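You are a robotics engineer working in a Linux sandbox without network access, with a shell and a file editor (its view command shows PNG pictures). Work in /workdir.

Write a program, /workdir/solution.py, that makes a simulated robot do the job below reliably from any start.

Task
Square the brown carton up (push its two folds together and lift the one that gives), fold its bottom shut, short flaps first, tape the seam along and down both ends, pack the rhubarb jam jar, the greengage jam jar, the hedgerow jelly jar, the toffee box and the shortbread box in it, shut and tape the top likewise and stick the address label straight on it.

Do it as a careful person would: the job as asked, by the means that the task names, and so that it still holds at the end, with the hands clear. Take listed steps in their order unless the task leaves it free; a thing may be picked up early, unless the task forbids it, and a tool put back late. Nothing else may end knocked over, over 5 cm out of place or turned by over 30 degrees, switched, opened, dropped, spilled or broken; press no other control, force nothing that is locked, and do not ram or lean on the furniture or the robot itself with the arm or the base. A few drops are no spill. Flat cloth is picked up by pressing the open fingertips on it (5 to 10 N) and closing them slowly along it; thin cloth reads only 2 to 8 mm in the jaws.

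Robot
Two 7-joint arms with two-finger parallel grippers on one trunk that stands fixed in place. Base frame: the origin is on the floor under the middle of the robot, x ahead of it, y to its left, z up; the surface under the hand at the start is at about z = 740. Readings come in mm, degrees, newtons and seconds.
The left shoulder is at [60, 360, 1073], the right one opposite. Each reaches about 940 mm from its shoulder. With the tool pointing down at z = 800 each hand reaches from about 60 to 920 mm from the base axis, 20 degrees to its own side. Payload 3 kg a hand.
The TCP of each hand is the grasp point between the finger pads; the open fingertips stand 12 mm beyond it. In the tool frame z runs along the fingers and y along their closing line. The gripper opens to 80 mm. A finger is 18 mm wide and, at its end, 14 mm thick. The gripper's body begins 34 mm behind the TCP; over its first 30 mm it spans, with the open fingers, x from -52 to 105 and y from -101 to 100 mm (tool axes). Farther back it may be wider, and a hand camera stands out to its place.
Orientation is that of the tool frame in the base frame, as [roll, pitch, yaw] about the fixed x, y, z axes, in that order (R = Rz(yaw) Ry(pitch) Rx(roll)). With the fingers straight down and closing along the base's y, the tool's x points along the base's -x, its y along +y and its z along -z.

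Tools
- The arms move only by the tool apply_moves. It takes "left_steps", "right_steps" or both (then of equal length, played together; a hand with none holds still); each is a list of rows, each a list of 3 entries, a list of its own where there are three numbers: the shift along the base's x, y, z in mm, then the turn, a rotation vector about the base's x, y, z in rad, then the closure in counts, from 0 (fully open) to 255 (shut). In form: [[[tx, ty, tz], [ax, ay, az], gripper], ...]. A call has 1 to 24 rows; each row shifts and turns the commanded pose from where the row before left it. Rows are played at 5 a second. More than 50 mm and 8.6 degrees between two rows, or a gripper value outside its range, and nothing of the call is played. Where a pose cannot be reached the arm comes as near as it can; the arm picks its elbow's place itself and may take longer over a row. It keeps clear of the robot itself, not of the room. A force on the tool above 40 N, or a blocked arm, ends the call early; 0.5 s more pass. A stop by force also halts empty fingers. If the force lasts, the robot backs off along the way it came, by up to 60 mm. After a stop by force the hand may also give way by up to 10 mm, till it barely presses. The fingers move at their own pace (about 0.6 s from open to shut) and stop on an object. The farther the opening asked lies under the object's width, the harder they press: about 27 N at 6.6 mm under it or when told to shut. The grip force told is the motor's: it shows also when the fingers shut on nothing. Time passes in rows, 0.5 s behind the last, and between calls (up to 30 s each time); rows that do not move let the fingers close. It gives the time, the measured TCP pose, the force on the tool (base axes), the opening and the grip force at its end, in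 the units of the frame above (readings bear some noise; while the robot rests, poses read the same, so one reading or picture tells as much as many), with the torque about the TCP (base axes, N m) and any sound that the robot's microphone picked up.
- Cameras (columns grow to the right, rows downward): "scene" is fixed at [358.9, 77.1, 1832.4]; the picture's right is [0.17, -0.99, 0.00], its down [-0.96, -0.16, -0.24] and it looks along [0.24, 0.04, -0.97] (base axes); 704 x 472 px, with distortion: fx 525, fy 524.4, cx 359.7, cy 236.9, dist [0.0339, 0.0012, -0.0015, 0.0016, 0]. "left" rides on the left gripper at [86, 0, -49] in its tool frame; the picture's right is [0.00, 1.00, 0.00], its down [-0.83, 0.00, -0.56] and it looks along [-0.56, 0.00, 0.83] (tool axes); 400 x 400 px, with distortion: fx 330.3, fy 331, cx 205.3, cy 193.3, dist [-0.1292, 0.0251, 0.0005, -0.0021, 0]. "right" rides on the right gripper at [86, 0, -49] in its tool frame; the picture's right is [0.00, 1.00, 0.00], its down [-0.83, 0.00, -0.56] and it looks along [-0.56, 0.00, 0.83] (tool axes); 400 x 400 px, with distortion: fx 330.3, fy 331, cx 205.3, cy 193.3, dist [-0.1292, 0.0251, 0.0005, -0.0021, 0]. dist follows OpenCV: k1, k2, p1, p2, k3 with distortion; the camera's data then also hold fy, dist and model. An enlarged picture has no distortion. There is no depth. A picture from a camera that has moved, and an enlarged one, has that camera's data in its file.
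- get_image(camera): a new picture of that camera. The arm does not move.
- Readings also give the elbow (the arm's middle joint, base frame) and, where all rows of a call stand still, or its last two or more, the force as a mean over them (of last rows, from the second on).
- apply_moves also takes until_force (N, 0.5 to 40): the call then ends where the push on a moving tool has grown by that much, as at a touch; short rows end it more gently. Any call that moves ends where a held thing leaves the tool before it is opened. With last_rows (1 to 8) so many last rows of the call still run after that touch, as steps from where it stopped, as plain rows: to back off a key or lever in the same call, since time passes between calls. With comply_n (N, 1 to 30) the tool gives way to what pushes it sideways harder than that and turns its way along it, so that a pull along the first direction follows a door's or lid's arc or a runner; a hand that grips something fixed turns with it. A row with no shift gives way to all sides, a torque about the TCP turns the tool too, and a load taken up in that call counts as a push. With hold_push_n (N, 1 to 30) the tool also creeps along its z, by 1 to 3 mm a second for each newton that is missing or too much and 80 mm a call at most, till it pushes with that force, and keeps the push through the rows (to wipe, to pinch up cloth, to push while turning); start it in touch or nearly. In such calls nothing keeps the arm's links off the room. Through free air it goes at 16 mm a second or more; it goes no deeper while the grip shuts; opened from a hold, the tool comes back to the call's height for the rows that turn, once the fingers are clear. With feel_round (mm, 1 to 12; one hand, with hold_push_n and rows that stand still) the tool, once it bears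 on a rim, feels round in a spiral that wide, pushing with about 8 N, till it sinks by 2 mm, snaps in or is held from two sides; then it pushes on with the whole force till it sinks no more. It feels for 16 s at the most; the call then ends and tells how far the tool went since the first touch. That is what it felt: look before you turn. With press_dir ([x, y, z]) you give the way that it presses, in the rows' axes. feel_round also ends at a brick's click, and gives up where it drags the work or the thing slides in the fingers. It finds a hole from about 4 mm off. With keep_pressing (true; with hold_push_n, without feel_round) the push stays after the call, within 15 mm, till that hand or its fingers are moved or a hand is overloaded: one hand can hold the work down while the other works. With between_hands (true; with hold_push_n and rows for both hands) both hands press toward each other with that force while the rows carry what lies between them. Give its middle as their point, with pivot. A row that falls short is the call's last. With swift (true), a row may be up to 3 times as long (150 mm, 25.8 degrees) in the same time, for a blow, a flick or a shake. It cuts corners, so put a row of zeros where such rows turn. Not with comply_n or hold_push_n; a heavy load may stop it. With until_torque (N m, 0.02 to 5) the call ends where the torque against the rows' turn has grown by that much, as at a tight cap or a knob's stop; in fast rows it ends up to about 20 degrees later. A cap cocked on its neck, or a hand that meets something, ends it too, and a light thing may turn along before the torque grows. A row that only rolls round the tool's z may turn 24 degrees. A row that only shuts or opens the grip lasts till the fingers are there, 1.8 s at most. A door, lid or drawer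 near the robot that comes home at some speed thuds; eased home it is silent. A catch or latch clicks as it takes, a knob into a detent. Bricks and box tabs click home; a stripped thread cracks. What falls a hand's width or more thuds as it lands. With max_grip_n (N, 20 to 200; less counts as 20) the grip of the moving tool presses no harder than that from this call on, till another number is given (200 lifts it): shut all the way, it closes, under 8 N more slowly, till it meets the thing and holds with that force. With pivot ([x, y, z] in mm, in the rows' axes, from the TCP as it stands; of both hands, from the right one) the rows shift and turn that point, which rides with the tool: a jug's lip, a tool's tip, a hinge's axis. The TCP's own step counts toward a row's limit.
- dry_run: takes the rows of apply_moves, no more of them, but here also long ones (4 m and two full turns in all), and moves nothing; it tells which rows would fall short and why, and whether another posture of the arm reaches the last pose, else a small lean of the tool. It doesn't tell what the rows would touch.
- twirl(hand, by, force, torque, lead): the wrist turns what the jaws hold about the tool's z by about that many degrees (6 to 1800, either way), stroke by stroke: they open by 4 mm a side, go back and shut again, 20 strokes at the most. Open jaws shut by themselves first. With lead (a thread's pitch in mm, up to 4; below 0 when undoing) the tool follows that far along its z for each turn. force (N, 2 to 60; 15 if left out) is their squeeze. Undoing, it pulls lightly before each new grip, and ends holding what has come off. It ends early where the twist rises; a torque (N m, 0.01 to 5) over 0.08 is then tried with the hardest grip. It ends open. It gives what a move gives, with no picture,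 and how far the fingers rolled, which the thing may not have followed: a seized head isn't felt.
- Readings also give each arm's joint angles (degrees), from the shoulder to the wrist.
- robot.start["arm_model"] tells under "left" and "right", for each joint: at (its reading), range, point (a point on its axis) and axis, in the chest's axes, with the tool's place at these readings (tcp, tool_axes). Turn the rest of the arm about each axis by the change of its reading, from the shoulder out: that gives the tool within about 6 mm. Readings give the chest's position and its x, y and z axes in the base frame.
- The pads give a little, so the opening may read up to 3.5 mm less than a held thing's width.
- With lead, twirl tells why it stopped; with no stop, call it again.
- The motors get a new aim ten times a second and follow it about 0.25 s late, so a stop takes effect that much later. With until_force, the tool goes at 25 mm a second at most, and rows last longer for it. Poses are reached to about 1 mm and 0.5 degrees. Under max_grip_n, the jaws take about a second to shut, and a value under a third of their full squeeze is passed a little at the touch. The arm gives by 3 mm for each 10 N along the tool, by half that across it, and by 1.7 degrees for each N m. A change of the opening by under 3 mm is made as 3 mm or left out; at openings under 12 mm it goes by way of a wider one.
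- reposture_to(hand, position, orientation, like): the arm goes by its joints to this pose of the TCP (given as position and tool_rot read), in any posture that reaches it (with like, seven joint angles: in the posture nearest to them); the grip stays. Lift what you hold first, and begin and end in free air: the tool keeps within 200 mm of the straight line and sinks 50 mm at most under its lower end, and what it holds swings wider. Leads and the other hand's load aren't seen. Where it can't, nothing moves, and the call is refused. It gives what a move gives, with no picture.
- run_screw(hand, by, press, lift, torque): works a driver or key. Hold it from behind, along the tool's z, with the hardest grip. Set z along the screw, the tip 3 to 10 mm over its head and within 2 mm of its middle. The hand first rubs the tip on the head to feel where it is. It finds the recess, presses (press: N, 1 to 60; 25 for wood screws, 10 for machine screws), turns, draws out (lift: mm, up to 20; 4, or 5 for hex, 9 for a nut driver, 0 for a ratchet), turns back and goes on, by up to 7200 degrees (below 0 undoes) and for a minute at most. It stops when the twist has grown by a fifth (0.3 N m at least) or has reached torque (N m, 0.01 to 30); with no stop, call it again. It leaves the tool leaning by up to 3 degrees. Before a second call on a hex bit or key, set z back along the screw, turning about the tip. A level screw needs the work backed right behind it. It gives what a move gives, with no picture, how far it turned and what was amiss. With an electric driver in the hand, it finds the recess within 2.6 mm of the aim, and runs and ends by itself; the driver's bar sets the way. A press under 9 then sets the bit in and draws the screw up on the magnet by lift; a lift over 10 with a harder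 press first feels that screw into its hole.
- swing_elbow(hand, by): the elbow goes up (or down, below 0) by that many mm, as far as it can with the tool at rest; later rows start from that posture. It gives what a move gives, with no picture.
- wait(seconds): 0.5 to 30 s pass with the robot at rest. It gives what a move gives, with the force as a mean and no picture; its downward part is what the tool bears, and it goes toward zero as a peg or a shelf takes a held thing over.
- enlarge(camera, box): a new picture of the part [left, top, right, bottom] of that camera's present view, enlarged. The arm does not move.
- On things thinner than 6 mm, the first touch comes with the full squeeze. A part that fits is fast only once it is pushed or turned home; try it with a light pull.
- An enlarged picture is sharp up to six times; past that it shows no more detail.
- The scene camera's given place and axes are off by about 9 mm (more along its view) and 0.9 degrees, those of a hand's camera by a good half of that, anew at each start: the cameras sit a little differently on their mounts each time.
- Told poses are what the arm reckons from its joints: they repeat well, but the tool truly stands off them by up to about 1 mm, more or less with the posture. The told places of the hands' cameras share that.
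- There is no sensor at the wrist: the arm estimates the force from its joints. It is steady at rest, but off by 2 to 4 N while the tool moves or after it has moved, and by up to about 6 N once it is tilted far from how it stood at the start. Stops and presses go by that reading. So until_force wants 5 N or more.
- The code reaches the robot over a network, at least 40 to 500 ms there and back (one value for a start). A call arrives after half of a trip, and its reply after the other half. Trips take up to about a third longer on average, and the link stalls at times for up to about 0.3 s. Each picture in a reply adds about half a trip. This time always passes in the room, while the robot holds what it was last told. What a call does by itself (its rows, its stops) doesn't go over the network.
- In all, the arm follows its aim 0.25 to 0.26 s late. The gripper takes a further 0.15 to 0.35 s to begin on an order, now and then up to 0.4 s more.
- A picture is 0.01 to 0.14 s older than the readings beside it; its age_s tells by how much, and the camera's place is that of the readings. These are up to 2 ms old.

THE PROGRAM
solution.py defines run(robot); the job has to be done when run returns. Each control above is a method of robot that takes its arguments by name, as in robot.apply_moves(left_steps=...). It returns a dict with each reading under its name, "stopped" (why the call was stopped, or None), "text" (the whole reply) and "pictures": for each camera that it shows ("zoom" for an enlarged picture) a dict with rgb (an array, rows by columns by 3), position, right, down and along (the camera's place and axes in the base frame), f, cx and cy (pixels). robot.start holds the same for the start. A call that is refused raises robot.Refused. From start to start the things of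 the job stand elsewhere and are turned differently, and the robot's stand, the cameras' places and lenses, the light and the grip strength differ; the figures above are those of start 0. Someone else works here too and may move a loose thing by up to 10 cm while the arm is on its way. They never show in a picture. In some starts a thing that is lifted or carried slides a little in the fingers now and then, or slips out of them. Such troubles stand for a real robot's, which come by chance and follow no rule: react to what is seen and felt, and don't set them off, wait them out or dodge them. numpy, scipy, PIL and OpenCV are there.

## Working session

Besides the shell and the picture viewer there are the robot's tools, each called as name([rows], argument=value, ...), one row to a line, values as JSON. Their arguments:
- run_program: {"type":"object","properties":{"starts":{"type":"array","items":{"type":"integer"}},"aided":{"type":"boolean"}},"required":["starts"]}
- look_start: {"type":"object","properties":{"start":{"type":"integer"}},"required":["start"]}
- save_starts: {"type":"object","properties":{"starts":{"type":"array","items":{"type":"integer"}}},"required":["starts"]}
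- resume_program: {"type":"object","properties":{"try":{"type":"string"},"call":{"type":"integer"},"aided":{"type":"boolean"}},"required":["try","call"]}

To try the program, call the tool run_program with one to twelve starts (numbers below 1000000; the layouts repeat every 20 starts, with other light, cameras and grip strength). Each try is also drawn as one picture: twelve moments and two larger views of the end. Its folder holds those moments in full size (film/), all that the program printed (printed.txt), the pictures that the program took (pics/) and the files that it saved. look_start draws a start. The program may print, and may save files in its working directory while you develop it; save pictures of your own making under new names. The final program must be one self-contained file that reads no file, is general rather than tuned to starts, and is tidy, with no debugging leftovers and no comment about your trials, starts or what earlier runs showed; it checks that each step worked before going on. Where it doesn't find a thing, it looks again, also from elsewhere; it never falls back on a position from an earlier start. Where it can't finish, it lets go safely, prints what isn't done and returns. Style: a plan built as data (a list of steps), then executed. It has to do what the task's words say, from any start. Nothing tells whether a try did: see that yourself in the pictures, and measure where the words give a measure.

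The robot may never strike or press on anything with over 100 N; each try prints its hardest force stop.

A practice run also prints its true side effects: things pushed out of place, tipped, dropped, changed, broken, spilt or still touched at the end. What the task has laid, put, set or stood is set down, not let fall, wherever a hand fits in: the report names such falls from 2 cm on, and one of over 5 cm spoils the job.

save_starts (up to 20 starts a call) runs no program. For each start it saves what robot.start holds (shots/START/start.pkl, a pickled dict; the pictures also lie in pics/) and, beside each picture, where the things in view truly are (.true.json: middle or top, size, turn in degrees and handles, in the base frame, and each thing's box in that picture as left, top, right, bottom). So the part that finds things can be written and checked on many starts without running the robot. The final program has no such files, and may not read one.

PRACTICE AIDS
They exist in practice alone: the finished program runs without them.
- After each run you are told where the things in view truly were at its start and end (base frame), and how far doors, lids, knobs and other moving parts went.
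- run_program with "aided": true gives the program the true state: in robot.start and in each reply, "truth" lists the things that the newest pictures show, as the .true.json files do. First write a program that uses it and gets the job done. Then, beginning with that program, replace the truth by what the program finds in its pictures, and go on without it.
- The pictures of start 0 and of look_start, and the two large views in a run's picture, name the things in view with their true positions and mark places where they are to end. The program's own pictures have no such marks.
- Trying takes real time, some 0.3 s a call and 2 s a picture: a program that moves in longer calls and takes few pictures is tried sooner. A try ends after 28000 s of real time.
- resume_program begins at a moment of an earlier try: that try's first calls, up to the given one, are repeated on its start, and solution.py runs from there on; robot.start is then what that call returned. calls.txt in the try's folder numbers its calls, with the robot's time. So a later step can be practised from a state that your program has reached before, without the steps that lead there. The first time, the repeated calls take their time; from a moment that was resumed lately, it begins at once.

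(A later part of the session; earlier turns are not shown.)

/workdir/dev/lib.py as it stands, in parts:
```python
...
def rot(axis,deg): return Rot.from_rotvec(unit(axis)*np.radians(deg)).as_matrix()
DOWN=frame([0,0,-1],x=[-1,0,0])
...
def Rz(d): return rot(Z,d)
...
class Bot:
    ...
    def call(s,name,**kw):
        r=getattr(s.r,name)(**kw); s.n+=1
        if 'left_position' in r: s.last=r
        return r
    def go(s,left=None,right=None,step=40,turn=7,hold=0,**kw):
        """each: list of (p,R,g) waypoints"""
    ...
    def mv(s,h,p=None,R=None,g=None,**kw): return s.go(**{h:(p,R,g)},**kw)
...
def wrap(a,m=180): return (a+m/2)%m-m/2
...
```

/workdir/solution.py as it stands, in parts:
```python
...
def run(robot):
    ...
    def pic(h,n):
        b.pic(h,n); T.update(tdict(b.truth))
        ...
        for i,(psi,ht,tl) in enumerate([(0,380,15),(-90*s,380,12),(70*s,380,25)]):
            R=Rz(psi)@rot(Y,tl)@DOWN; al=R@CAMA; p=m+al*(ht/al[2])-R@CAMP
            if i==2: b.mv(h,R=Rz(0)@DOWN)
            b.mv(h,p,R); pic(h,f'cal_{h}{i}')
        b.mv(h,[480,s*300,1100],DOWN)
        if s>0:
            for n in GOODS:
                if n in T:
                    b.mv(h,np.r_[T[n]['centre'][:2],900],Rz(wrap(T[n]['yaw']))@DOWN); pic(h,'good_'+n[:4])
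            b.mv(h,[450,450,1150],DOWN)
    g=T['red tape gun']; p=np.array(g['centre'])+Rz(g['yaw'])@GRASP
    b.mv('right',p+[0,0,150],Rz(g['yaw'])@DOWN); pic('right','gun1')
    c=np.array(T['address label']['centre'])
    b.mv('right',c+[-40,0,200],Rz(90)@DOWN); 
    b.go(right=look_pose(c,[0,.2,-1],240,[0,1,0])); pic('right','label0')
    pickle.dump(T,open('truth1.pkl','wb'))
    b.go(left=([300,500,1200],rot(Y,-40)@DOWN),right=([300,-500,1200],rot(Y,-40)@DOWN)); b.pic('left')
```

run_program(starts=[0,1,2,3,4,5,6,7,8,9], aided=true)

```text
start 0: the program ran to its end; ended at 64 s after 43 calls; force stops 0; side effects: none; picture: runs/048_start0/film.png
truly, at the start (base frame, mm): brown carton middle [576.0, 115.0, 742.0], turned -75.0 degrees; rhubarb jam jar middle [629.0, 390.0, 771.0], turned -165.0 degrees; brown carton inside top [533.0, 103.0, 823.0], turned -75.0 degrees; greengage jam jar middle [727.0, 374.0, 771.0], turned -154.0 degrees; hedgerow jelly jar middle [596.0, 306.0, 771.0], turned 161.0 degrees; toffee box middle [701.0, 473.0, 770.0], turned -24.0 degrees; shortbread box middle [837.0, 418.0, 767.0], turned 154.0 degrees; address label middle [735.0, -370.0, 815.0], turned -90.0 degrees; brown carton back wall middle [617.0, -40.0, 751.0], turned to 178.0 degrees (shut 90.0, open 0.0); brown carton back top flap middle [705.0, -16.0, 751.0], turned to 0.0 degrees (shut 90.0, open 0.0); brown carton back bottom flap middle [529.0, -63.0, 751.0], turned to 0.0 degrees (shut 90.0, open 0.0); red tape gun middle [688.0, -204.0, 769.0], turned -2.0 degrees; brown carton front top flap middle [664.0, 138.0, 742.0], turned to 0.0 degrees (shut 90.0, open 0.0); brown carton left wall middle [567.0, 149.0, 748.0], turned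 to 2.0 degrees (shut 90.0, open 0.0); brown carton left top flap middle [651.0, 171.0, 748.0], turned to 0.0 degrees (shut 90.0, open 0.0); brown carton front bottom flap middle [488.0, 91.0, 742.0], turned to 0.0 degrees (shut 90.0, open 0.0)
truly, at the end (base frame, mm): brown carton middle [576.0, 115.0, 742.0], turned -75.0 degrees; rhubarb jam jar middle [629.0, 390.0, 771.0], turned -165.0 degrees; brown carton inside top [533.0, 103.0, 823.0], turned -75.0 degrees; greengage jam jar middle [727.0, 374.0, 771.0], turned -154.0 degrees; hedgerow jelly jar middle [596.0, 306.0, 771.0], turned 161.0 degrees; toffee box middle [701.0, 473.0, 770.0], turned -24.0 degrees; shortbread box middle [837.0, 418.0, 767.0], turned 154.0 degrees; address label middle [735.0, -370.0, 815.0], turned -90.0 degrees
truly, parts that move: brown carton back wall turns from 90 (shut) to 0 (open) degrees: 178 at the start, 178 to 178 on the way, 178 at the end; brown carton back top flap turns from 90 (shut) to 0 (open) degrees: 0 at the start, 0 to 0 on the way, 0 at the end; brown carton back bottom flap turns from 90 (shut) to 0 (open) degrees: 0 at the start, 0 to 0 on the way, 0 at the end; brown carton front top flap turns from 90 (shut) to 0 (open) degrees: 0 at the start, 0 to 0 on the way, 0 at the end; brown carton left wall turns from 90 (shut) to 0 (open) degrees: 2 at the start, 2 to 2 on the way, 2 at the end; brown carton left top flap turns from 90 (shut) to 0 (open) degrees: 0 at the start, 0 to 0 on the way, 0 at the end; brown carton front bottom flap turns from 90 (shut) to 0 (open) degrees: 0 at the start, 0 to 0 on the way, 0 at the end; brown carton left bottom flap turns from 90 (shut) to 0 (open) degrees: 0 at the start, 0 to 0 on the way, 0 at the end

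start 1: the program ran to its end; ended at 37 s after 21 calls; force stops 0; side effects: none; picture: runs/048_start1/film.png
truly, at the start (base frame, mm): brown carton middle [640.0, 162.0, 742.0], turned -90.0 degrees; rhubarb jam jar middle [594.0, 357.0, 771.0], turned -98.0 degrees; brown carton inside top [596.0, 162.0, 823.0], turned -90.0 degrees; greengage jam jar middle [315.0, 459.0, 771.0], turned 161.0 degrees; hedgerow jelly jar middle [414.0, 37.0, 771.0], turned 115.0 degrees; toffee box middle [432.0, 256.0, 770.0], turned 162.0 degrees; shortbread box middle [735.0, 351.0, 767.0], turned 132.0 degrees; address label middle [569.0, -377.0, 815.0], turned -90.0 degrees; brown carton back wall middle [641.0, 2.0, 751.0], turned to 178.0 degrees (shut 90.0, open 0.0); brown carton back bottom flap middle [550.0, 1.0, 751.0], turned to 0.0 degrees (shut 90.0, open 0.0); red tape gun middle [544.0, -187.0, 769.0], turned 17.0 degrees; brown carton back top flap middle [733.0, 3.0, 751.0], turned to 0.0 degrees (shut 90.0, open 0.0); carton leaflet middle [882.0, 63.0, 873.0], turned -93.0 degrees; brown carton left bottom flap middle [552.0, 196.0, 748.0], turned to 0.0 degrees (shut 90.0, open 0.0); brown carton front bottom flap middle [549.0, 161.0, 742.0], turned to 0.0 degrees (shut 90.0, open 0.0); brown carton left wall middle [640.0, 197.0, 748.0], turned to 2.0 degrees (shut 90.0, open 0.0)
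truly, at the end (base frame, mm): brown carton middle [640.0, 162.0, 742.0], turned -90.0 degrees; rhubarb jam jar middle [594.0, 357.0, 771.0], turned -98.0 degrees; brown carton inside top [596.0, 162.0, 823.0], turned -90.0 degrees; greengage jam jar middle [315.0, 459.0, 771.0], turned 161.0 degrees; hedgerow jelly jar middle [414.0, 37.0, 771.0], turned 115.0 degrees; toffee box middle [432.0, 256.0, 770.0], turned 162.0 degrees; shortbread box middle [735.0, 351.0, 767.0], turned 132.0 degrees; address label middle [569.0, -377.0, 815.0], turned -90.0 degrees; brown carton left bottom flap middle [552.0, 196.0, 748.0], turned to 0.0 degrees (shut 90.0, open 0.0); brown carton front bottom flap middle [549.0, 161.0, 742.0], turned to 0.0 degrees (shut 90.0, open 0.0); label feeder middle [595.0, -377.0, 777.0], turned -90.0 degrees; brown carton left wall middle [640.0, 197.0, 748.0], turned to 2.0 degrees (shut 90.0, open 0.0)
truly, parts that move: brown carton back wall turns from 90 (shut) to 0 (open) degrees: 178 at the start, 178 to 178 on the way, 178 at the end; brown carton back bottom flap turns from 90 (shut) to 0 (open) degrees: 0 at the start, 0 to 0 on the way, 0 at the end; brown carton back top flap turns from 90 (shut) to 0 (open) degrees: 0 at the start, 0 to 0 on the way, 0 at the end; brown carton left bottom flap turns from 90 (shut) to 0 (open) degrees: 0 at the start, 0 to 0 on the way, 0 at the end; brown carton front bottom flap turns from 90 (shut) to 0 (open) degrees: 0 at the start, 0 to 0 on the way, 0 at the end; brown carton left wall turns from 90 (shut) to 0 (open) degrees: 2 at the start, 2 to 2 on the way, 2 at the end; brown carton front top flap turns from 90 (shut) to 0 (open) degrees: 0 at the start, 0 to 0 on the way, 0 at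 the end; brown carton left top flap turns from 90 (shut) to 0 (open) degrees: 0 at the start, 0 to 0 on the way, 0 at the end
SHORT 21 left 425 [ 26. -49. -63. 174. -59.  53.  -1.] ["left hand out of reach, approached as far as the arm can: row 1 (row 1: the arm would meet the robot's body; short by 31.0 mm and 3.0 degrees)"]

start 2: the program ran to its end; ended at 76 s after 43 calls; force stops 0; side effects: none; picture: runs/048_start2/film.png
truly, at the start (base frame, mm): brown carton middle [595.0, -5.0, 742.0], turned -90.0 degrees; rhubarb jam jar middle [456.0, 200.0, 771.0], turned -66.0 degrees; brown carton inside top [550.0, -5.0, 823.0], turned -90.0 degrees; greengage jam jar middle [794.0, 251.0, 771.0], turned 114.0 degrees; hedgerow jelly jar middle [548.0, 253.0, 771.0], turned -152.0 degrees; toffee box middle [800.0, 90.0, 770.0], turned 20.0 degrees; shortbread box middle [628.0, 288.0, 767.0], turned 106.0 degrees; brown carton back wall middle [595.0, -165.0, 751.0], turned to 178.0 degrees (shut 90.0, open 0.0); brown carton back bottom flap middle [504.0, -165.0, 751.0], turned to 0.0 degrees (shut 90.0, open 0.0); brown carton back top flap middle [686.0, -165.0, 751.0], turned to 0.0 degrees (shut 90.0, open 0.0); brown carton front bottom flap middle [504.0, -5.0, 742.0], turned to 0.0 degrees (shut 90.0, open 0.0); brown carton left wall middle [595.0, 30.0, 748.0], turned to 2.0 degrees (shut 90.0, open 0.0); brown carton left bottom flap middle [508.0, 30.0, 748.0], turned to 0.0 degrees (shut 90.0, open 0.0); brown carton front top flap middle [686.0, -5.0, 742.0], turned to 0.0 degrees (shut 90.0, open 0.0); brown carton left top flap middle [682.0, 30.0, 748.0], turned to 0.0 degrees (shut 90.0, open 0.0); red tape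 gun middle [619.0, -373.0, 769.0], turned 5.0 degrees
truly, at the end (base frame, mm): rhubarb jam jar middle [456.0, 200.0, 771.0], turned -66.0 degrees; brown carton inside top [550.0, -5.0, 823.0], turned -90.0 degrees; greengage jam jar middle [794.0, 251.0, 771.0], turned 114.0 degrees; hedgerow jelly jar middle [548.0, 253.0, 771.0], turned -152.0 degrees; toffee box middle [800.0, 90.0, 770.0], turned 20.0 degrees; shortbread box middle [628.0, 288.0, 767.0], turned 106.0 degrees; address label middle [685.0, -520.0, 815.0], turned -90.0 degrees
truly, parts that move: brown carton back wall turns from 90 (shut) to 0 (open) degrees: 178 at the start, 178 to 178 on the way, 178 at the end; brown carton back bottom flap turns from 90 (shut) to 0 (open) degrees: 0 at the start, 0 to 0 on the way, 0 at the end; brown carton back top flap turns from 90 (shut) to 0 (open) degrees: 0 at the start, 0 to 0 on the way, 0 at the end; brown carton front bottom flap turns from 90 (shut) to 0 (open) degrees: 0 at the start, 0 to 0 on the way, 0 at the end; brown carton left wall turns from 90 (shut) to 0 (open) degrees: 2 at the start, 2 to 2 on the way, 2 at the end; brown carton left bottom flap turns from 90 (shut) to 0 (open) degrees: 0 at the start, 0 to 0 on the way, 0 at the end; brown carton front top flap turns from 90 (shut) to 0 (open) degrees: 0 at the start, 0 to 0 on the way, 0 at the end; brown carton left top flap turns from 90 (shut) to 0 (open) degrees: 0 at the start, 0 to 0 on the way, 0 at the end

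start 3: the program ran to its end; ended at 62 s after 43 calls; force stops 0; side effects: none; picture: runs/048_start3/film.png
truly, at the start (base frame, mm): brown carton middle [604.0, 57.0, 742.0], turned -76.0 degrees; rhubarb jam jar middle [482.0, 299.0, 771.0], turned -50.0 degrees; brown carton inside top [560.0, 46.0, 823.0], turned -76.0 degrees; greengage jam jar middle [597.0, 236.0, 771.0], turned 162.0 degrees; hedgerow jelly jar middle [454.0, 211.0, 771.0], turned 11.0 degrees; toffee box middle [644.0, 324.0, 770.0], turned 15.0 degrees; shortbread box middle [739.0, 379.0, 767.0], turned -131.0 degrees; address label middle [685.0, -470.0, 815.0], turned -90.0 degrees; brown carton back bottom flap middle [554.0, -120.0, 751.0], turned to 0.0 degrees (shut 90.0, open 0.0); brown carton back wall middle [642.0, -98.0, 751.0], turned to 178.0 degrees (shut 90.0, open 0.0); brown carton left top flap middle [680.0, 112.0, 748.0], turned to 0.0 degrees (shut 90.0, open 0.0); brown carton left wall middle [595.0, 91.0, 748.0], turned to 2.0 degrees (shut 90.0, open 0.0); red tape gun middle [615.0, -311.0, 769.0], turned -1.0 degrees; brown carton front bottom flap middle [515.0, 35.0, 742.0], turned to 0.0 degrees (shut 90.0, open 0.0); brown carton left bottom flap middle [510.0, 70.0, 748.0], turned to 0.0 degrees (shut 90.0, open 0.0); brown carton front top flap middle [692.0, 79.0, 742.0], turned to 0.0 degrees (shut 90.0, open 0.0)
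truly, at the end (base frame, mm): brown carton middle [604.0, 57.0, 742.0], turned -76.0 degrees; rhubarb jam jar middle [482.0, 299.0, 771.0], turned -50.0 degrees; greengage jam jar middle [597.0, 236.0, 771.0], turned 162.0 degrees; hedgerow jelly jar middle [454.0, 211.0, 771.0], turned 11.0 degrees; toffee box middle [644.0, 324.0, 770.0], turned 15.0 degrees; shortbread box middle [739.0, 379.0, 767.0], turned -131.0 degrees; address label middle [685.0, -470.0, 815.0], turned -90.0 degrees
truly, parts that move: brown carton back bottom flap turns from 90 (shut) to 0 (open) degrees: 0 at the start, 0 to 0 on the way, 0 at the end; brown carton back wall turns from 90 (shut) to 0 (open) degrees: 178 at the start, 178 to 178 on the way, 178 at the end; brown carton left top flap turns from 90 (shut) to 0 (open) degrees: 0 at the start, 0 to 0 on the way, 0 at the end; brown carton left wall turns from 90 (shut) to 0 (open) degrees: 2 at the start, 2 to 2 on the way, 2 at the end; brown carton front bottom flap turns from 90 (shut) to 0 (open) degrees: 0 at the start, 0 to 0 on the way, 0 at the end; brown carton left bottom flap turns from 90 (shut) to 0 (open) degrees: 0 at the start, 0 to 0 on the way, 0 at the end; brown carton front top flap turns from 90 (shut) to 0 (open) degrees: 0 at the start, 0 to 0 on the way, 0 at the end; brown carton back top flap turns from 90 (shut) to 0 (open) degrees: 0 at the start, 0 to 0 on the way, 0 at the end

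start 4: the program ran to its end; ended at 80 s after 43 calls; force stops 0; side effects: none; picture: runs/048_start4/film.png
truly, at the start (base frame, mm): brown carton middle [516.0, 91.0, 742.0], turned -96.0 degrees; rhubarb jam jar middle [542.0, 274.0, 771.0], turned -104.0 degrees; brown carton inside top [472.0, 95.0, 823.0], turned -96.0 degrees; greengage jam jar middle [466.0, 291.0, 771.0], turned -173.0 degrees; hedgerow jelly jar middle [782.0, 313.0, 771.0], turned -8.0 degrees; toffee box middle [758.0, 396.0, 770.0], turned -68.0 degrees; shortbread box middle [668.0, 318.0, 767.0], turned -9.0 degrees; address label middle [635.0, -420.0, 815.0], turned -90.0 degrees; brown carton back top flap middle [590.0, -78.0, 751.0], turned to 0.0 degrees (shut 90.0, open 0.0); brown carton back wall middle [499.0, -68.0, 751.0], turned to 178.0 degrees (shut 90.0, open 0.0); brown carton front top flap middle [607.0, 81.0, 742.0], turned to 0.0 degrees (shut 90.0, open 0.0); brown carton left top flap middle [607.0, 116.0, 748.0], turned to 0.0 degrees (shut 90.0, open 0.0); carton leaflet middle [881.0, -103.0, 873.0], turned -81.0 degrees; brown carton left wall middle [520.0, 126.0, 748.0], turned to 2.0 degrees (shut 90.0, open 0.0); red tape gun middle [572.0, -269.0, 769.0], turned 3.0 degrees; brown carton left bottom flap middle [433.0, 135.0, 748.0], turned to 0.0 degrees (shut 90.0, open 0.0)
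truly, at the end (base frame, mm): rhubarb jam jar middle [542.0, 274.0, 771.0], turned -104.0 degrees; brown carton inside top [472.0, 95.0, 823.0], turned -96.0 degrees; greengage jam jar middle [466.0, 291.0, 771.0], turned -173.0 degrees; hedgerow jelly jar middle [782.0, 313.0, 771.0], turned -8.0 degrees; toffee box middle [758.0, 396.0, 770.0], turned -68.0 degrees; shortbread box middle [668.0, 318.0, 767.0], turned -9.0 degrees; address label middle [635.0, -420.0, 815.0], turned -90.0 degrees
truly, parts that move: brown carton back top flap turns from 90 (shut) to 0 (open) degrees: 0 at the start, 0 to 0 on the way, 0 at the end; brown carton back wall turns from 90 (shut) to 0 (open) degrees: 178 at the start, 178 to 178 on the way, 178 at the end; brown carton front top flap turns from 90 (shut) to 0 (open) degrees: 0 at the start, 0 to 0 on the way, 0 at the end; brown carton left top flap turns from 90 (shut) to 0 (open) degrees: 0 at the start, 0 to 0 on the way, 0 at the end; brown carton left wall turns from 90 (shut) to 0 (open) degrees: 2 at the start, 2 to 2 on the way, 2 at the end; brown carton left bottom flap turns from 90 (shut) to 0 (open) degrees: 0 at the start, 0 to 0 on the way, 0 at the end; brown carton front bottom flap turns from 90 (shut) to 0 (open) degrees: 0 at the start, 0 to 0 on the way, 0 at the end; brown carton back bottom flap turns from 90 (shut) to 0 (open) degrees: 0 at the start, 0 to 0 on the way, 0 at the end

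start 5: the program ran to its end; ended at 69 s after 43 calls; force stops 0; side effects: none; picture: runs/048_start5/film.png
truly, at the start (base frame, mm): brown carton middle [508.0, 84.0, 742.0], turned -92.0 degrees; rhubarb jam jar middle [602.0, 257.0, 771.0], turned -16.0 degrees; brown carton inside top [464.0, 85.0, 823.0], turned -92.0 degrees; greengage jam jar middle [487.0, 269.0, 771.0], turned -22.0 degrees; hedgerow jelly jar middle [709.0, 107.0, 771.0], turned 73.0 degrees; toffee box middle [558.0, 355.0, 770.0], turned 26.0 degrees; shortbread box middle [709.0, 211.0, 767.0], turned 69.0 degrees; address label middle [536.0, -475.0, 815.0], turned -92.0 degrees; brown carton back wall middle [503.0, -76.0, 751.0], turned to 178.0 degrees (shut 90.0, open 0.0); brown carton back bottom flap middle [412.0, -73.0, 751.0], turned to 0.0 degrees (shut 90.0, open 0.0); brown carton back top flap middle [594.0, -79.0, 751.0], turned to 0.0 degrees (shut 90.0, open 0.0); brown carton front bottom flap middle [417.0, 86.0, 742.0], turned to 0.0 degrees (shut 90.0, open 0.0); brown carton left wall middle [509.0, 119.0, 748.0], turned to 2.0 degrees (shut 90.0, open 0.0); brown carton left bottom flap middle [422.0, 121.0, 748.0], turned to 0.0 degrees (shut 90.0, open 0.0); brown carton front top flap middle [600.0, 81.0, 742.0], turned to 0.0 degrees (shut 90.0, open 0.0); brown carton left top flap middle [597.0, 116.0, 748.0], turned to 0.0 degrees (shut 90.0, open 0.0)
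truly, at the end (base frame, mm): rhubarb jam jar middle [602.0, 257.0, 771.0], turned -16.0 degrees; brown carton inside top [464.0, 85.0, 823.0], turned -92.0 degrees; greengage jam jar middle [487.0, 269.0, 771.0], turned -22.0 degrees; hedgerow jelly jar middle [709.0, 107.0, 771.0], turned 73.0 degrees; toffee box middle [558.0, 355.0, 770.0], turned 26.0 degrees; shortbread box middle [709.0, 211.0, 767.0], turned 69.0 degrees; address label middle [536.0, -475.0, 815.0], turned -92.0 degrees
truly, parts that move: brown carton back wall turns from 90 (shut) to 0 (open) degrees: 178 at the start, 178 to 178 on the way, 178 at the end; brown carton back bottom flap turns from 90 (shut) to 0 (open) degrees: 0 at the start, 0 to 0 on the way, 0 at the end; brown carton back top flap turns from 90 (shut) to 0 (open) degrees: 0 at the start, 0 to 0 on the way, 0 at the end; brown carton front bottom flap turns from 90 (shut) to 0 (open) degrees: 0 at the start, 0 to 0 on the way, 0 at the end; brown carton left wall turns from 90 (shut) to 0 (open) degrees: 2 at the start, 2 to 2 on the way, 2 at the end; brown carton left bottom flap turns from 90 (shut) to 0 (open) degrees: 0 at the start, 0 to 0 on the way, 0 at the end; brown carton front top flap turns from 90 (shut) to 0 (open) degrees: 0 at the start, 0 to 0 on the way, 0 at the end; brown carton left top flap turns from 90 (shut) to 0 (open) degrees: 0 at the start, 0 to 0 on the way, 0 at the end

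start 6: the program ran to its end; ended at 87 s after 43 calls; force stops 0; side effects: none; picture: runs/048_start6/film.png
truly, at the start (base frame, mm): brown carton middle [545.0, 95.0, 742.0], turned -90.0 degrees; rhubarb jam jar middle [406.0, 291.0, 771.0], turned -134.0 degrees; brown carton inside top [500.0, 95.0, 823.0], turned -90.0 degrees; greengage jam jar middle [404.0, 392.0, 771.0], turned 61.0 degrees; hedgerow jelly jar middle [760.0, 238.0, 771.0], turned -156.0 degrees; toffee box middle [713.0, 130.0, 770.0], turned -89.0 degrees; shortbread box middle [609.0, 351.0, 767.0], turned -179.0 degrees; address label middle [635.0, -420.0, 815.0], turned -90.0 degrees; brown carton back wall middle [545.0, -65.0, 751.0], turned to 178.0 degrees (shut 90.0, open 0.0); brown carton back bottom flap middle [454.0, -65.0, 751.0], turned to 0.0 degrees (shut 90.0, open 0.0); red tape gun middle [569.0, -273.0, 769.0], turned 5.0 degrees; brown carton back top flap middle [636.0, -65.0, 751.0], turned to 0.0 degrees (shut 90.0, open 0.0); brown carton left bottom flap middle [458.0, 130.0, 748.0], turned to 0.0 degrees (shut 90.0, open 0.0); brown carton front bottom flap middle [454.0, 95.0, 742.0], turned to 0.0 degrees (shut 90.0, open 0.0); brown carton left wall middle [545.0, 130.0, 748.0], turned to 2.0 degrees (shut 90.0, open 0.0); brown carton front top flap middle [636.0, 95.0, 742.0], turned to 0.0 degrees (shut 90.0, open 0.0)
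truly, at the end (base frame, mm): brown carton middle [545.0, 95.0, 742.0], turned -90.0 degrees; rhubarb jam jar middle [406.0, 291.0, 771.0], turned -134.0 degrees; brown carton inside top [500.0, 95.0, 823.0], turned -90.0 degrees; greengage jam jar middle [404.0, 392.0, 771.0], turned 61.0 degrees; hedgerow jelly jar middle [760.0, 238.0, 771.0], turned -156.0 degrees; toffee box middle [713.0, 130.0, 770.0], turned -89.0 degrees; shortbread box middle [609.0, 351.0, 767.0], turned -179.0 degrees; address label middle [635.0, -420.0, 815.0], turned -90.0 degrees
truly, parts that move: brown carton back wall turns from 90 (shut) to 0 (open) degrees: 178 at the start, 178 to 178 on the way, 178 at the end; brown carton back bottom flap turns from 90 (shut) to 0 (open) degrees: 0 at the start, 0 to 0 on the way, 0 at the end; brown carton back top flap turns from 90 (shut) to 0 (open) degrees: 0 at the start, 0 to 0 on the way, 0 at the end; brown carton left bottom flap turns from 90 (shut) to 0 (open) degrees: 0 at the start, 0 to 0 on the way, 0 at the end; brown carton front bottom flap turns from 90 (shut) to 0 (open) degrees: 0 at the start, 0 to 0 on the way, 0 at the end; brown carton left wall turns from 90 (shut) to 0 (open) degrees: 2 at the start, 2 to 2 on the way, 2 at the end; brown carton front top flap turns from 90 (shut) to 0 (open) degrees: 0 at the start, 0 to 0 on the way, 0 at the end; brown carton left top flap turns from 90 (shut) to 0 (open) degrees: 0 at the start, 0 to 0 on the way, 0 at the end

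start 7: the program ran to its end; ended at 75 s after 43 calls; force stops 0; side effects: none; picture: runs/048_start7/film.png
truly, at the start (base frame, mm): brown carton middle [535.0, 92.0, 742.0], turned -82.0 degrees; rhubarb jam jar middle [453.0, 334.0, 771.0], turned 105.0 degrees; brown carton inside top [491.0, 86.0, 823.0], turned -82.0 degrees; greengage jam jar middle [339.0, 386.0, 771.0], turned -102.0 degrees; hedgerow jelly jar middle [539.0, 434.0, 771.0], turned -125.0 degrees; toffee box middle [710.0, 333.0, 770.0], turned -45.0 degrees; shortbread box middle [559.0, 284.0, 767.0], turned -109.0 degrees; address label middle [581.0, -423.0, 815.0], turned -91.0 degrees; carton leaflet middle [870.0, 25.0, 873.0], turned -83.0 degrees; brown carton back top flap middle [648.0, -53.0, 751.0], turned to 0.0 degrees (shut 90.0, open 0.0); brown carton back wall middle [558.0, -66.0, 751.0], turned to 178.0 degrees (shut 90.0, open 0.0); brown carton right wall middle [563.0, -101.0, 745.0], turned to 2.0 degrees (shut 90.0, open 0.0); brown carton left bottom flap middle [444.0, 115.0, 748.0], turned to 0.0 degrees (shut 90.0, open 0.0); brown carton front top flap middle [626.0, 105.0, 742.0], turned to 0.0 degrees (shut 90.0, open 0.0); brown carton left wall middle [530.0, 127.0, 748.0], turned to 2.0 degrees (shut 90.0, open 0.0); red tape gun middle [575.0, -251.0, 769.0], turned 0.0 degrees
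truly, at the end (base frame, mm): rhubarb jam jar middle [453.0, 334.0, 771.0], turned 105.0 degrees; hedgerow jelly jar middle [539.0, 434.0, 771.0], turned -125.0 degrees; toffee box middle [710.0, 333.0, 770.0], turned -45.0 degrees; shortbread box middle [559.0, 284.0, 767.0], turned -109.0 degrees; address label middle [581.0, -423.0, 815.0], turned -91.0 degrees
truly, parts that move: brown carton back top flap turns from 90 (shut) to 0 (open) degrees: 0 at the start, 0 to 0 on the way, 0 at the end; brown carton back wall turns from 90 (shut) to 0 (open) degrees: 178 at the start, 178 to 178 on the way, 178 at the end; brown carton right wall turns from 90 (shut) to 0 (open) degrees: 2 at the start, 2 to 2 on the way, 2 at the end; brown carton left bottom flap turns from 90 (shut) to 0 (open) degrees: 0 at the start, 0 to 0 on the way, 0 at the end; brown carton front top flap turns from 90 (shut) to 0 (open) degrees: 0 at the start, 0 to 0 on the way, 0 at the end; brown carton left wall turns from 90 (shut) to 0 (open) degrees: 2 at the start, 2 to 2 on the way, 2 at the end; brown carton front bottom flap turns from 90 (shut) to 0 (open) degrees: 0 at the start, 0 to 0 on the way, 0 at the end; brown carton left top flap turns from 90 (shut) to 0 (open) degrees: 0 at the start, 0 to 0 on the way, 0 at the end

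start 8: the program ran to its end; ended at 80 s after 43 calls; force stops 0; side effects: none; picture: runs/048_start8/film.png
truly, at the start (base frame, mm): brown carton middle [481.0, 81.0, 742.0], turned -71.0 degrees; rhubarb jam jar middle [578.0, 411.0, 771.0], turned 45.0 degrees; brown carton inside top [439.0, 66.0, 823.0], turned -71.0 degrees; greengage jam jar middle [456.0, 341.0, 771.0], turned -47.0 degrees; hedgerow jelly jar middle [707.0, -53.0, 771.0], turned -180.0 degrees; toffee box middle [723.0, 356.0, 770.0], turned 65.0 degrees; shortbread box middle [680.0, 214.0, 767.0], turned 37.0 degrees; address label middle [554.0, -471.0, 815.0], turned -90.0 degrees; brown carton back bottom flap middle [448.0, -100.0, 751.0], turned to 0.0 degrees (shut 90.0, open 0.0); brown carton back wall middle [534.0, -70.0, 751.0], turned to 178.0 degrees (shut 90.0, open 0.0); brown carton back top flap middle [620.0, -40.0, 751.0], turned to 0.0 degrees (shut 90.0, open 0.0); brown carton front bottom flap middle [395.0, 51.0, 742.0], turned to 0.0 degrees (shut 90.0, open 0.0); brown carton left bottom flap middle [387.0, 85.0, 748.0], turned to 0.0 degrees (shut 90.0, open 0.0); brown carton left wall middle [469.0, 114.0, 748.0], turned to 2.0 degrees (shut 90.0, open 0.0); brown carton front top flap middle [567.0, 111.0, 742.0], turned to 0.0 degrees (shut 90.0, open 0.0); brown carton left top flap middle [552.0, 143.0, 748.0], turned to 0.0 degrees (shut 90.0, open 0.0)
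truly, at the end (base frame, mm): rhubarb jam jar middle [578.0, 411.0, 771.0], turned 45.0 degrees; brown carton inside top [439.0, 66.0, 823.0], turned -71.0 degrees; greengage jam jar middle [456.0, 341.0, 771.0], turned -47.0 degrees; hedgerow jelly jar middle [707.0, -53.0, 771.0], turned -180.0 degrees; toffee box middle [723.0, 356.0, 770.0], turned 65.0 degrees; shortbread box middle [680.0, 214.0, 767.0], turned 37.0 degrees; address label middle [554.0, -471.0, 815.0], turned -90.0 degrees
truly, parts that move: brown carton back bottom flap turns from 90 (shut) to 0 (open) degrees: 0 at the start, 0 to 0 on the way, 0 at the end; brown carton back wall turns from 90 (shut) to 0 (open) degrees: 178 at the start, 178 to 178 on the way, 178 at the end; brown carton back top flap turns from 90 (shut) to 0 (open) degrees: 0 at the start, 0 to 0 on the way, 0 at the end; brown carton front bottom flap turns from 90 (shut) to 0 (open) degrees: 0 at the start, 0 to 0 on the way, 0 at the end; brown carton left bottom flap turns from 90 (shut) to 0 (open) degrees: 0 at the start, 0 to 0 on the way, 0 at the end; brown carton left wall turns from 90 (shut) to 0 (open) degrees: 2 at the start, 2 to 2 on the way, 2 at the end; brown carton front top flap turns from 90 (shut) to 0 (open) degrees: 0 at the start, 0 to 0 on the way, 0 at the end; brown carton left top flap turns from 90 (shut) to 0 (open) degrees: 0 at the start, 0 to 0 on the way, 0 at the end

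start 9: the program ran to its end; ended at 72 s after 43 calls; force stops 0; side effects: none; picture: runs/048_start9/film.png
truly, at the start (base frame, mm): brown carton middle [412.0, 74.0, 742.0], turned -88.0 degrees; rhubarb jam jar middle [531.0, 343.0, 771.0], turned -114.0 degrees; brown carton inside top [368.0, 72.0, 823.0], turned -88.0 degrees; greengage jam jar middle [411.0, 378.0, 771.0], turned 88.0 degrees; hedgerow jelly jar middle [639.0, 234.0, 771.0], turned -23.0 degrees; toffee box middle [395.0, 269.0, 770.0], turned 79.0 degrees; shortbread box middle [663.0, 75.0, 767.0], turned 177.0 degrees; address label middle [558.0, -474.0, 815.0], turned -89.0 degrees; red tape gun middle [593.0, -257.0, 769.0], turned -13.0 degrees; brown carton back top flap middle [509.0, -83.0, 751.0], turned to 0.0 degrees (shut 90.0, open 0.0); brown carton left top flap middle [498.0, 112.0, 748.0], turned to 0.0 degrees (shut 90.0, open 0.0); brown carton back wall middle [418.0, -86.0, 751.0], turned to 178.0 degrees (shut 90.0, open 0.0); brown carton left wall middle [411.0, 109.0, 748.0], turned to 2.0 degrees (shut 90.0, open 0.0); brown carton front top flap middle [503.0, 77.0, 742.0], turned to 0.0 degrees (shut 90.0, open 0.0); brown carton left bottom flap middle [323.0, 106.0, 748.0], turned to 0.0 degrees (shut 90.0, open 0.0); carton leaflet middle [883.0, 21.0, 873.0], turned -91.0 degrees
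truly, at the end (base frame, mm): rhubarb jam jar middle [531.0, 343.0, 771.0], turned -114.0 degrees; brown carton inside top [368.0, 72.0, 823.0], turned -88.0 degrees; greengage jam jar middle [411.0, 378.0, 771.0], turned 88.0 degrees; hedgerow jelly jar middle [639.0, 234.0, 771.0], turned -23.0 degrees; toffee box middle [395.0, 269.0, 770.0], turned 79.0 degrees; shortbread box middle [663.0, 75.0, 767.0], turned 177.0 degrees; address label middle [558.0, -474.0, 815.0], turned -89.0 degrees
truly, parts that move: brown carton back top flap turns from 90 (shut) to 0 (open) degrees: 0 at the start, 0 to 0 on the way, 0 at the end; brown carton left top flap turns from 90 (shut) to 0 (open) degrees: 0 at the start, 0 to 0 on the way, 0 at the end; brown carton back wall turns from 90 (shut) to 0 (open) degrees: 178 at the start, 178 to 178 on the way, 178 at the end; brown carton left wall turns from 90 (shut) to 0 (open) degrees: 2 at the start, 2 to 2 on the way, 2 at the end; brown carton front top flap turns from 90 (shut) to 0 (open) degrees: 0 at the start, 0 to 0 on the way, 0 at the end; brown carton left bottom flap turns from 90 (shut) to 0 (open) degrees: 0 at the start, 0 to 0 on the way, 0 at the end; brown carton front bottom flap turns from 90 (shut) to 0 (open) degrees: 0 at the start, 0 to 0 on the way, 0 at the end; brown carton back bottom flap turns from 90 (shut) to 0 (open) degrees: 0 at the start, 0 to 0 on the way, 0 at the end
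```

```bash
cd /workdir; python3 - <<'EOF'
s=open('solution.py').read()
s=s.replace("""b.mv(h,np.r_[T[n]['centre'][:2],900],Rz(wrap(T[n]['yaw']))@DOWN); pic(h,'good_'+n[:4])""","""p=np.r_[T[n]['centre'][:2],900]; d=p[:2]-[60,360]; r=np.linalg.norm(d); tl=np.interp(r,[260,360,700,800],[22,0,0,-15])
                    b.mv(h,p,rot([-d[1],d[0],0],tl)@Rz(wrap(T[n]['yaw']))@DOWN); pic(h,'good_'+n[:4])""")
s=s.replace("    b.go(left=([300,500,1200]","    r=b.call('dry_run',left_steps=[[[-200,-100,-250],[0,0,0],0],[[700,0,0],[0,0,0],0]]); pickle.dump(r,open('dry.pkl','wb'))\n    b.go(left=([300,500,1200]")
open('solution.py','w').write(s)
EOF
```

```text
(no output)
```

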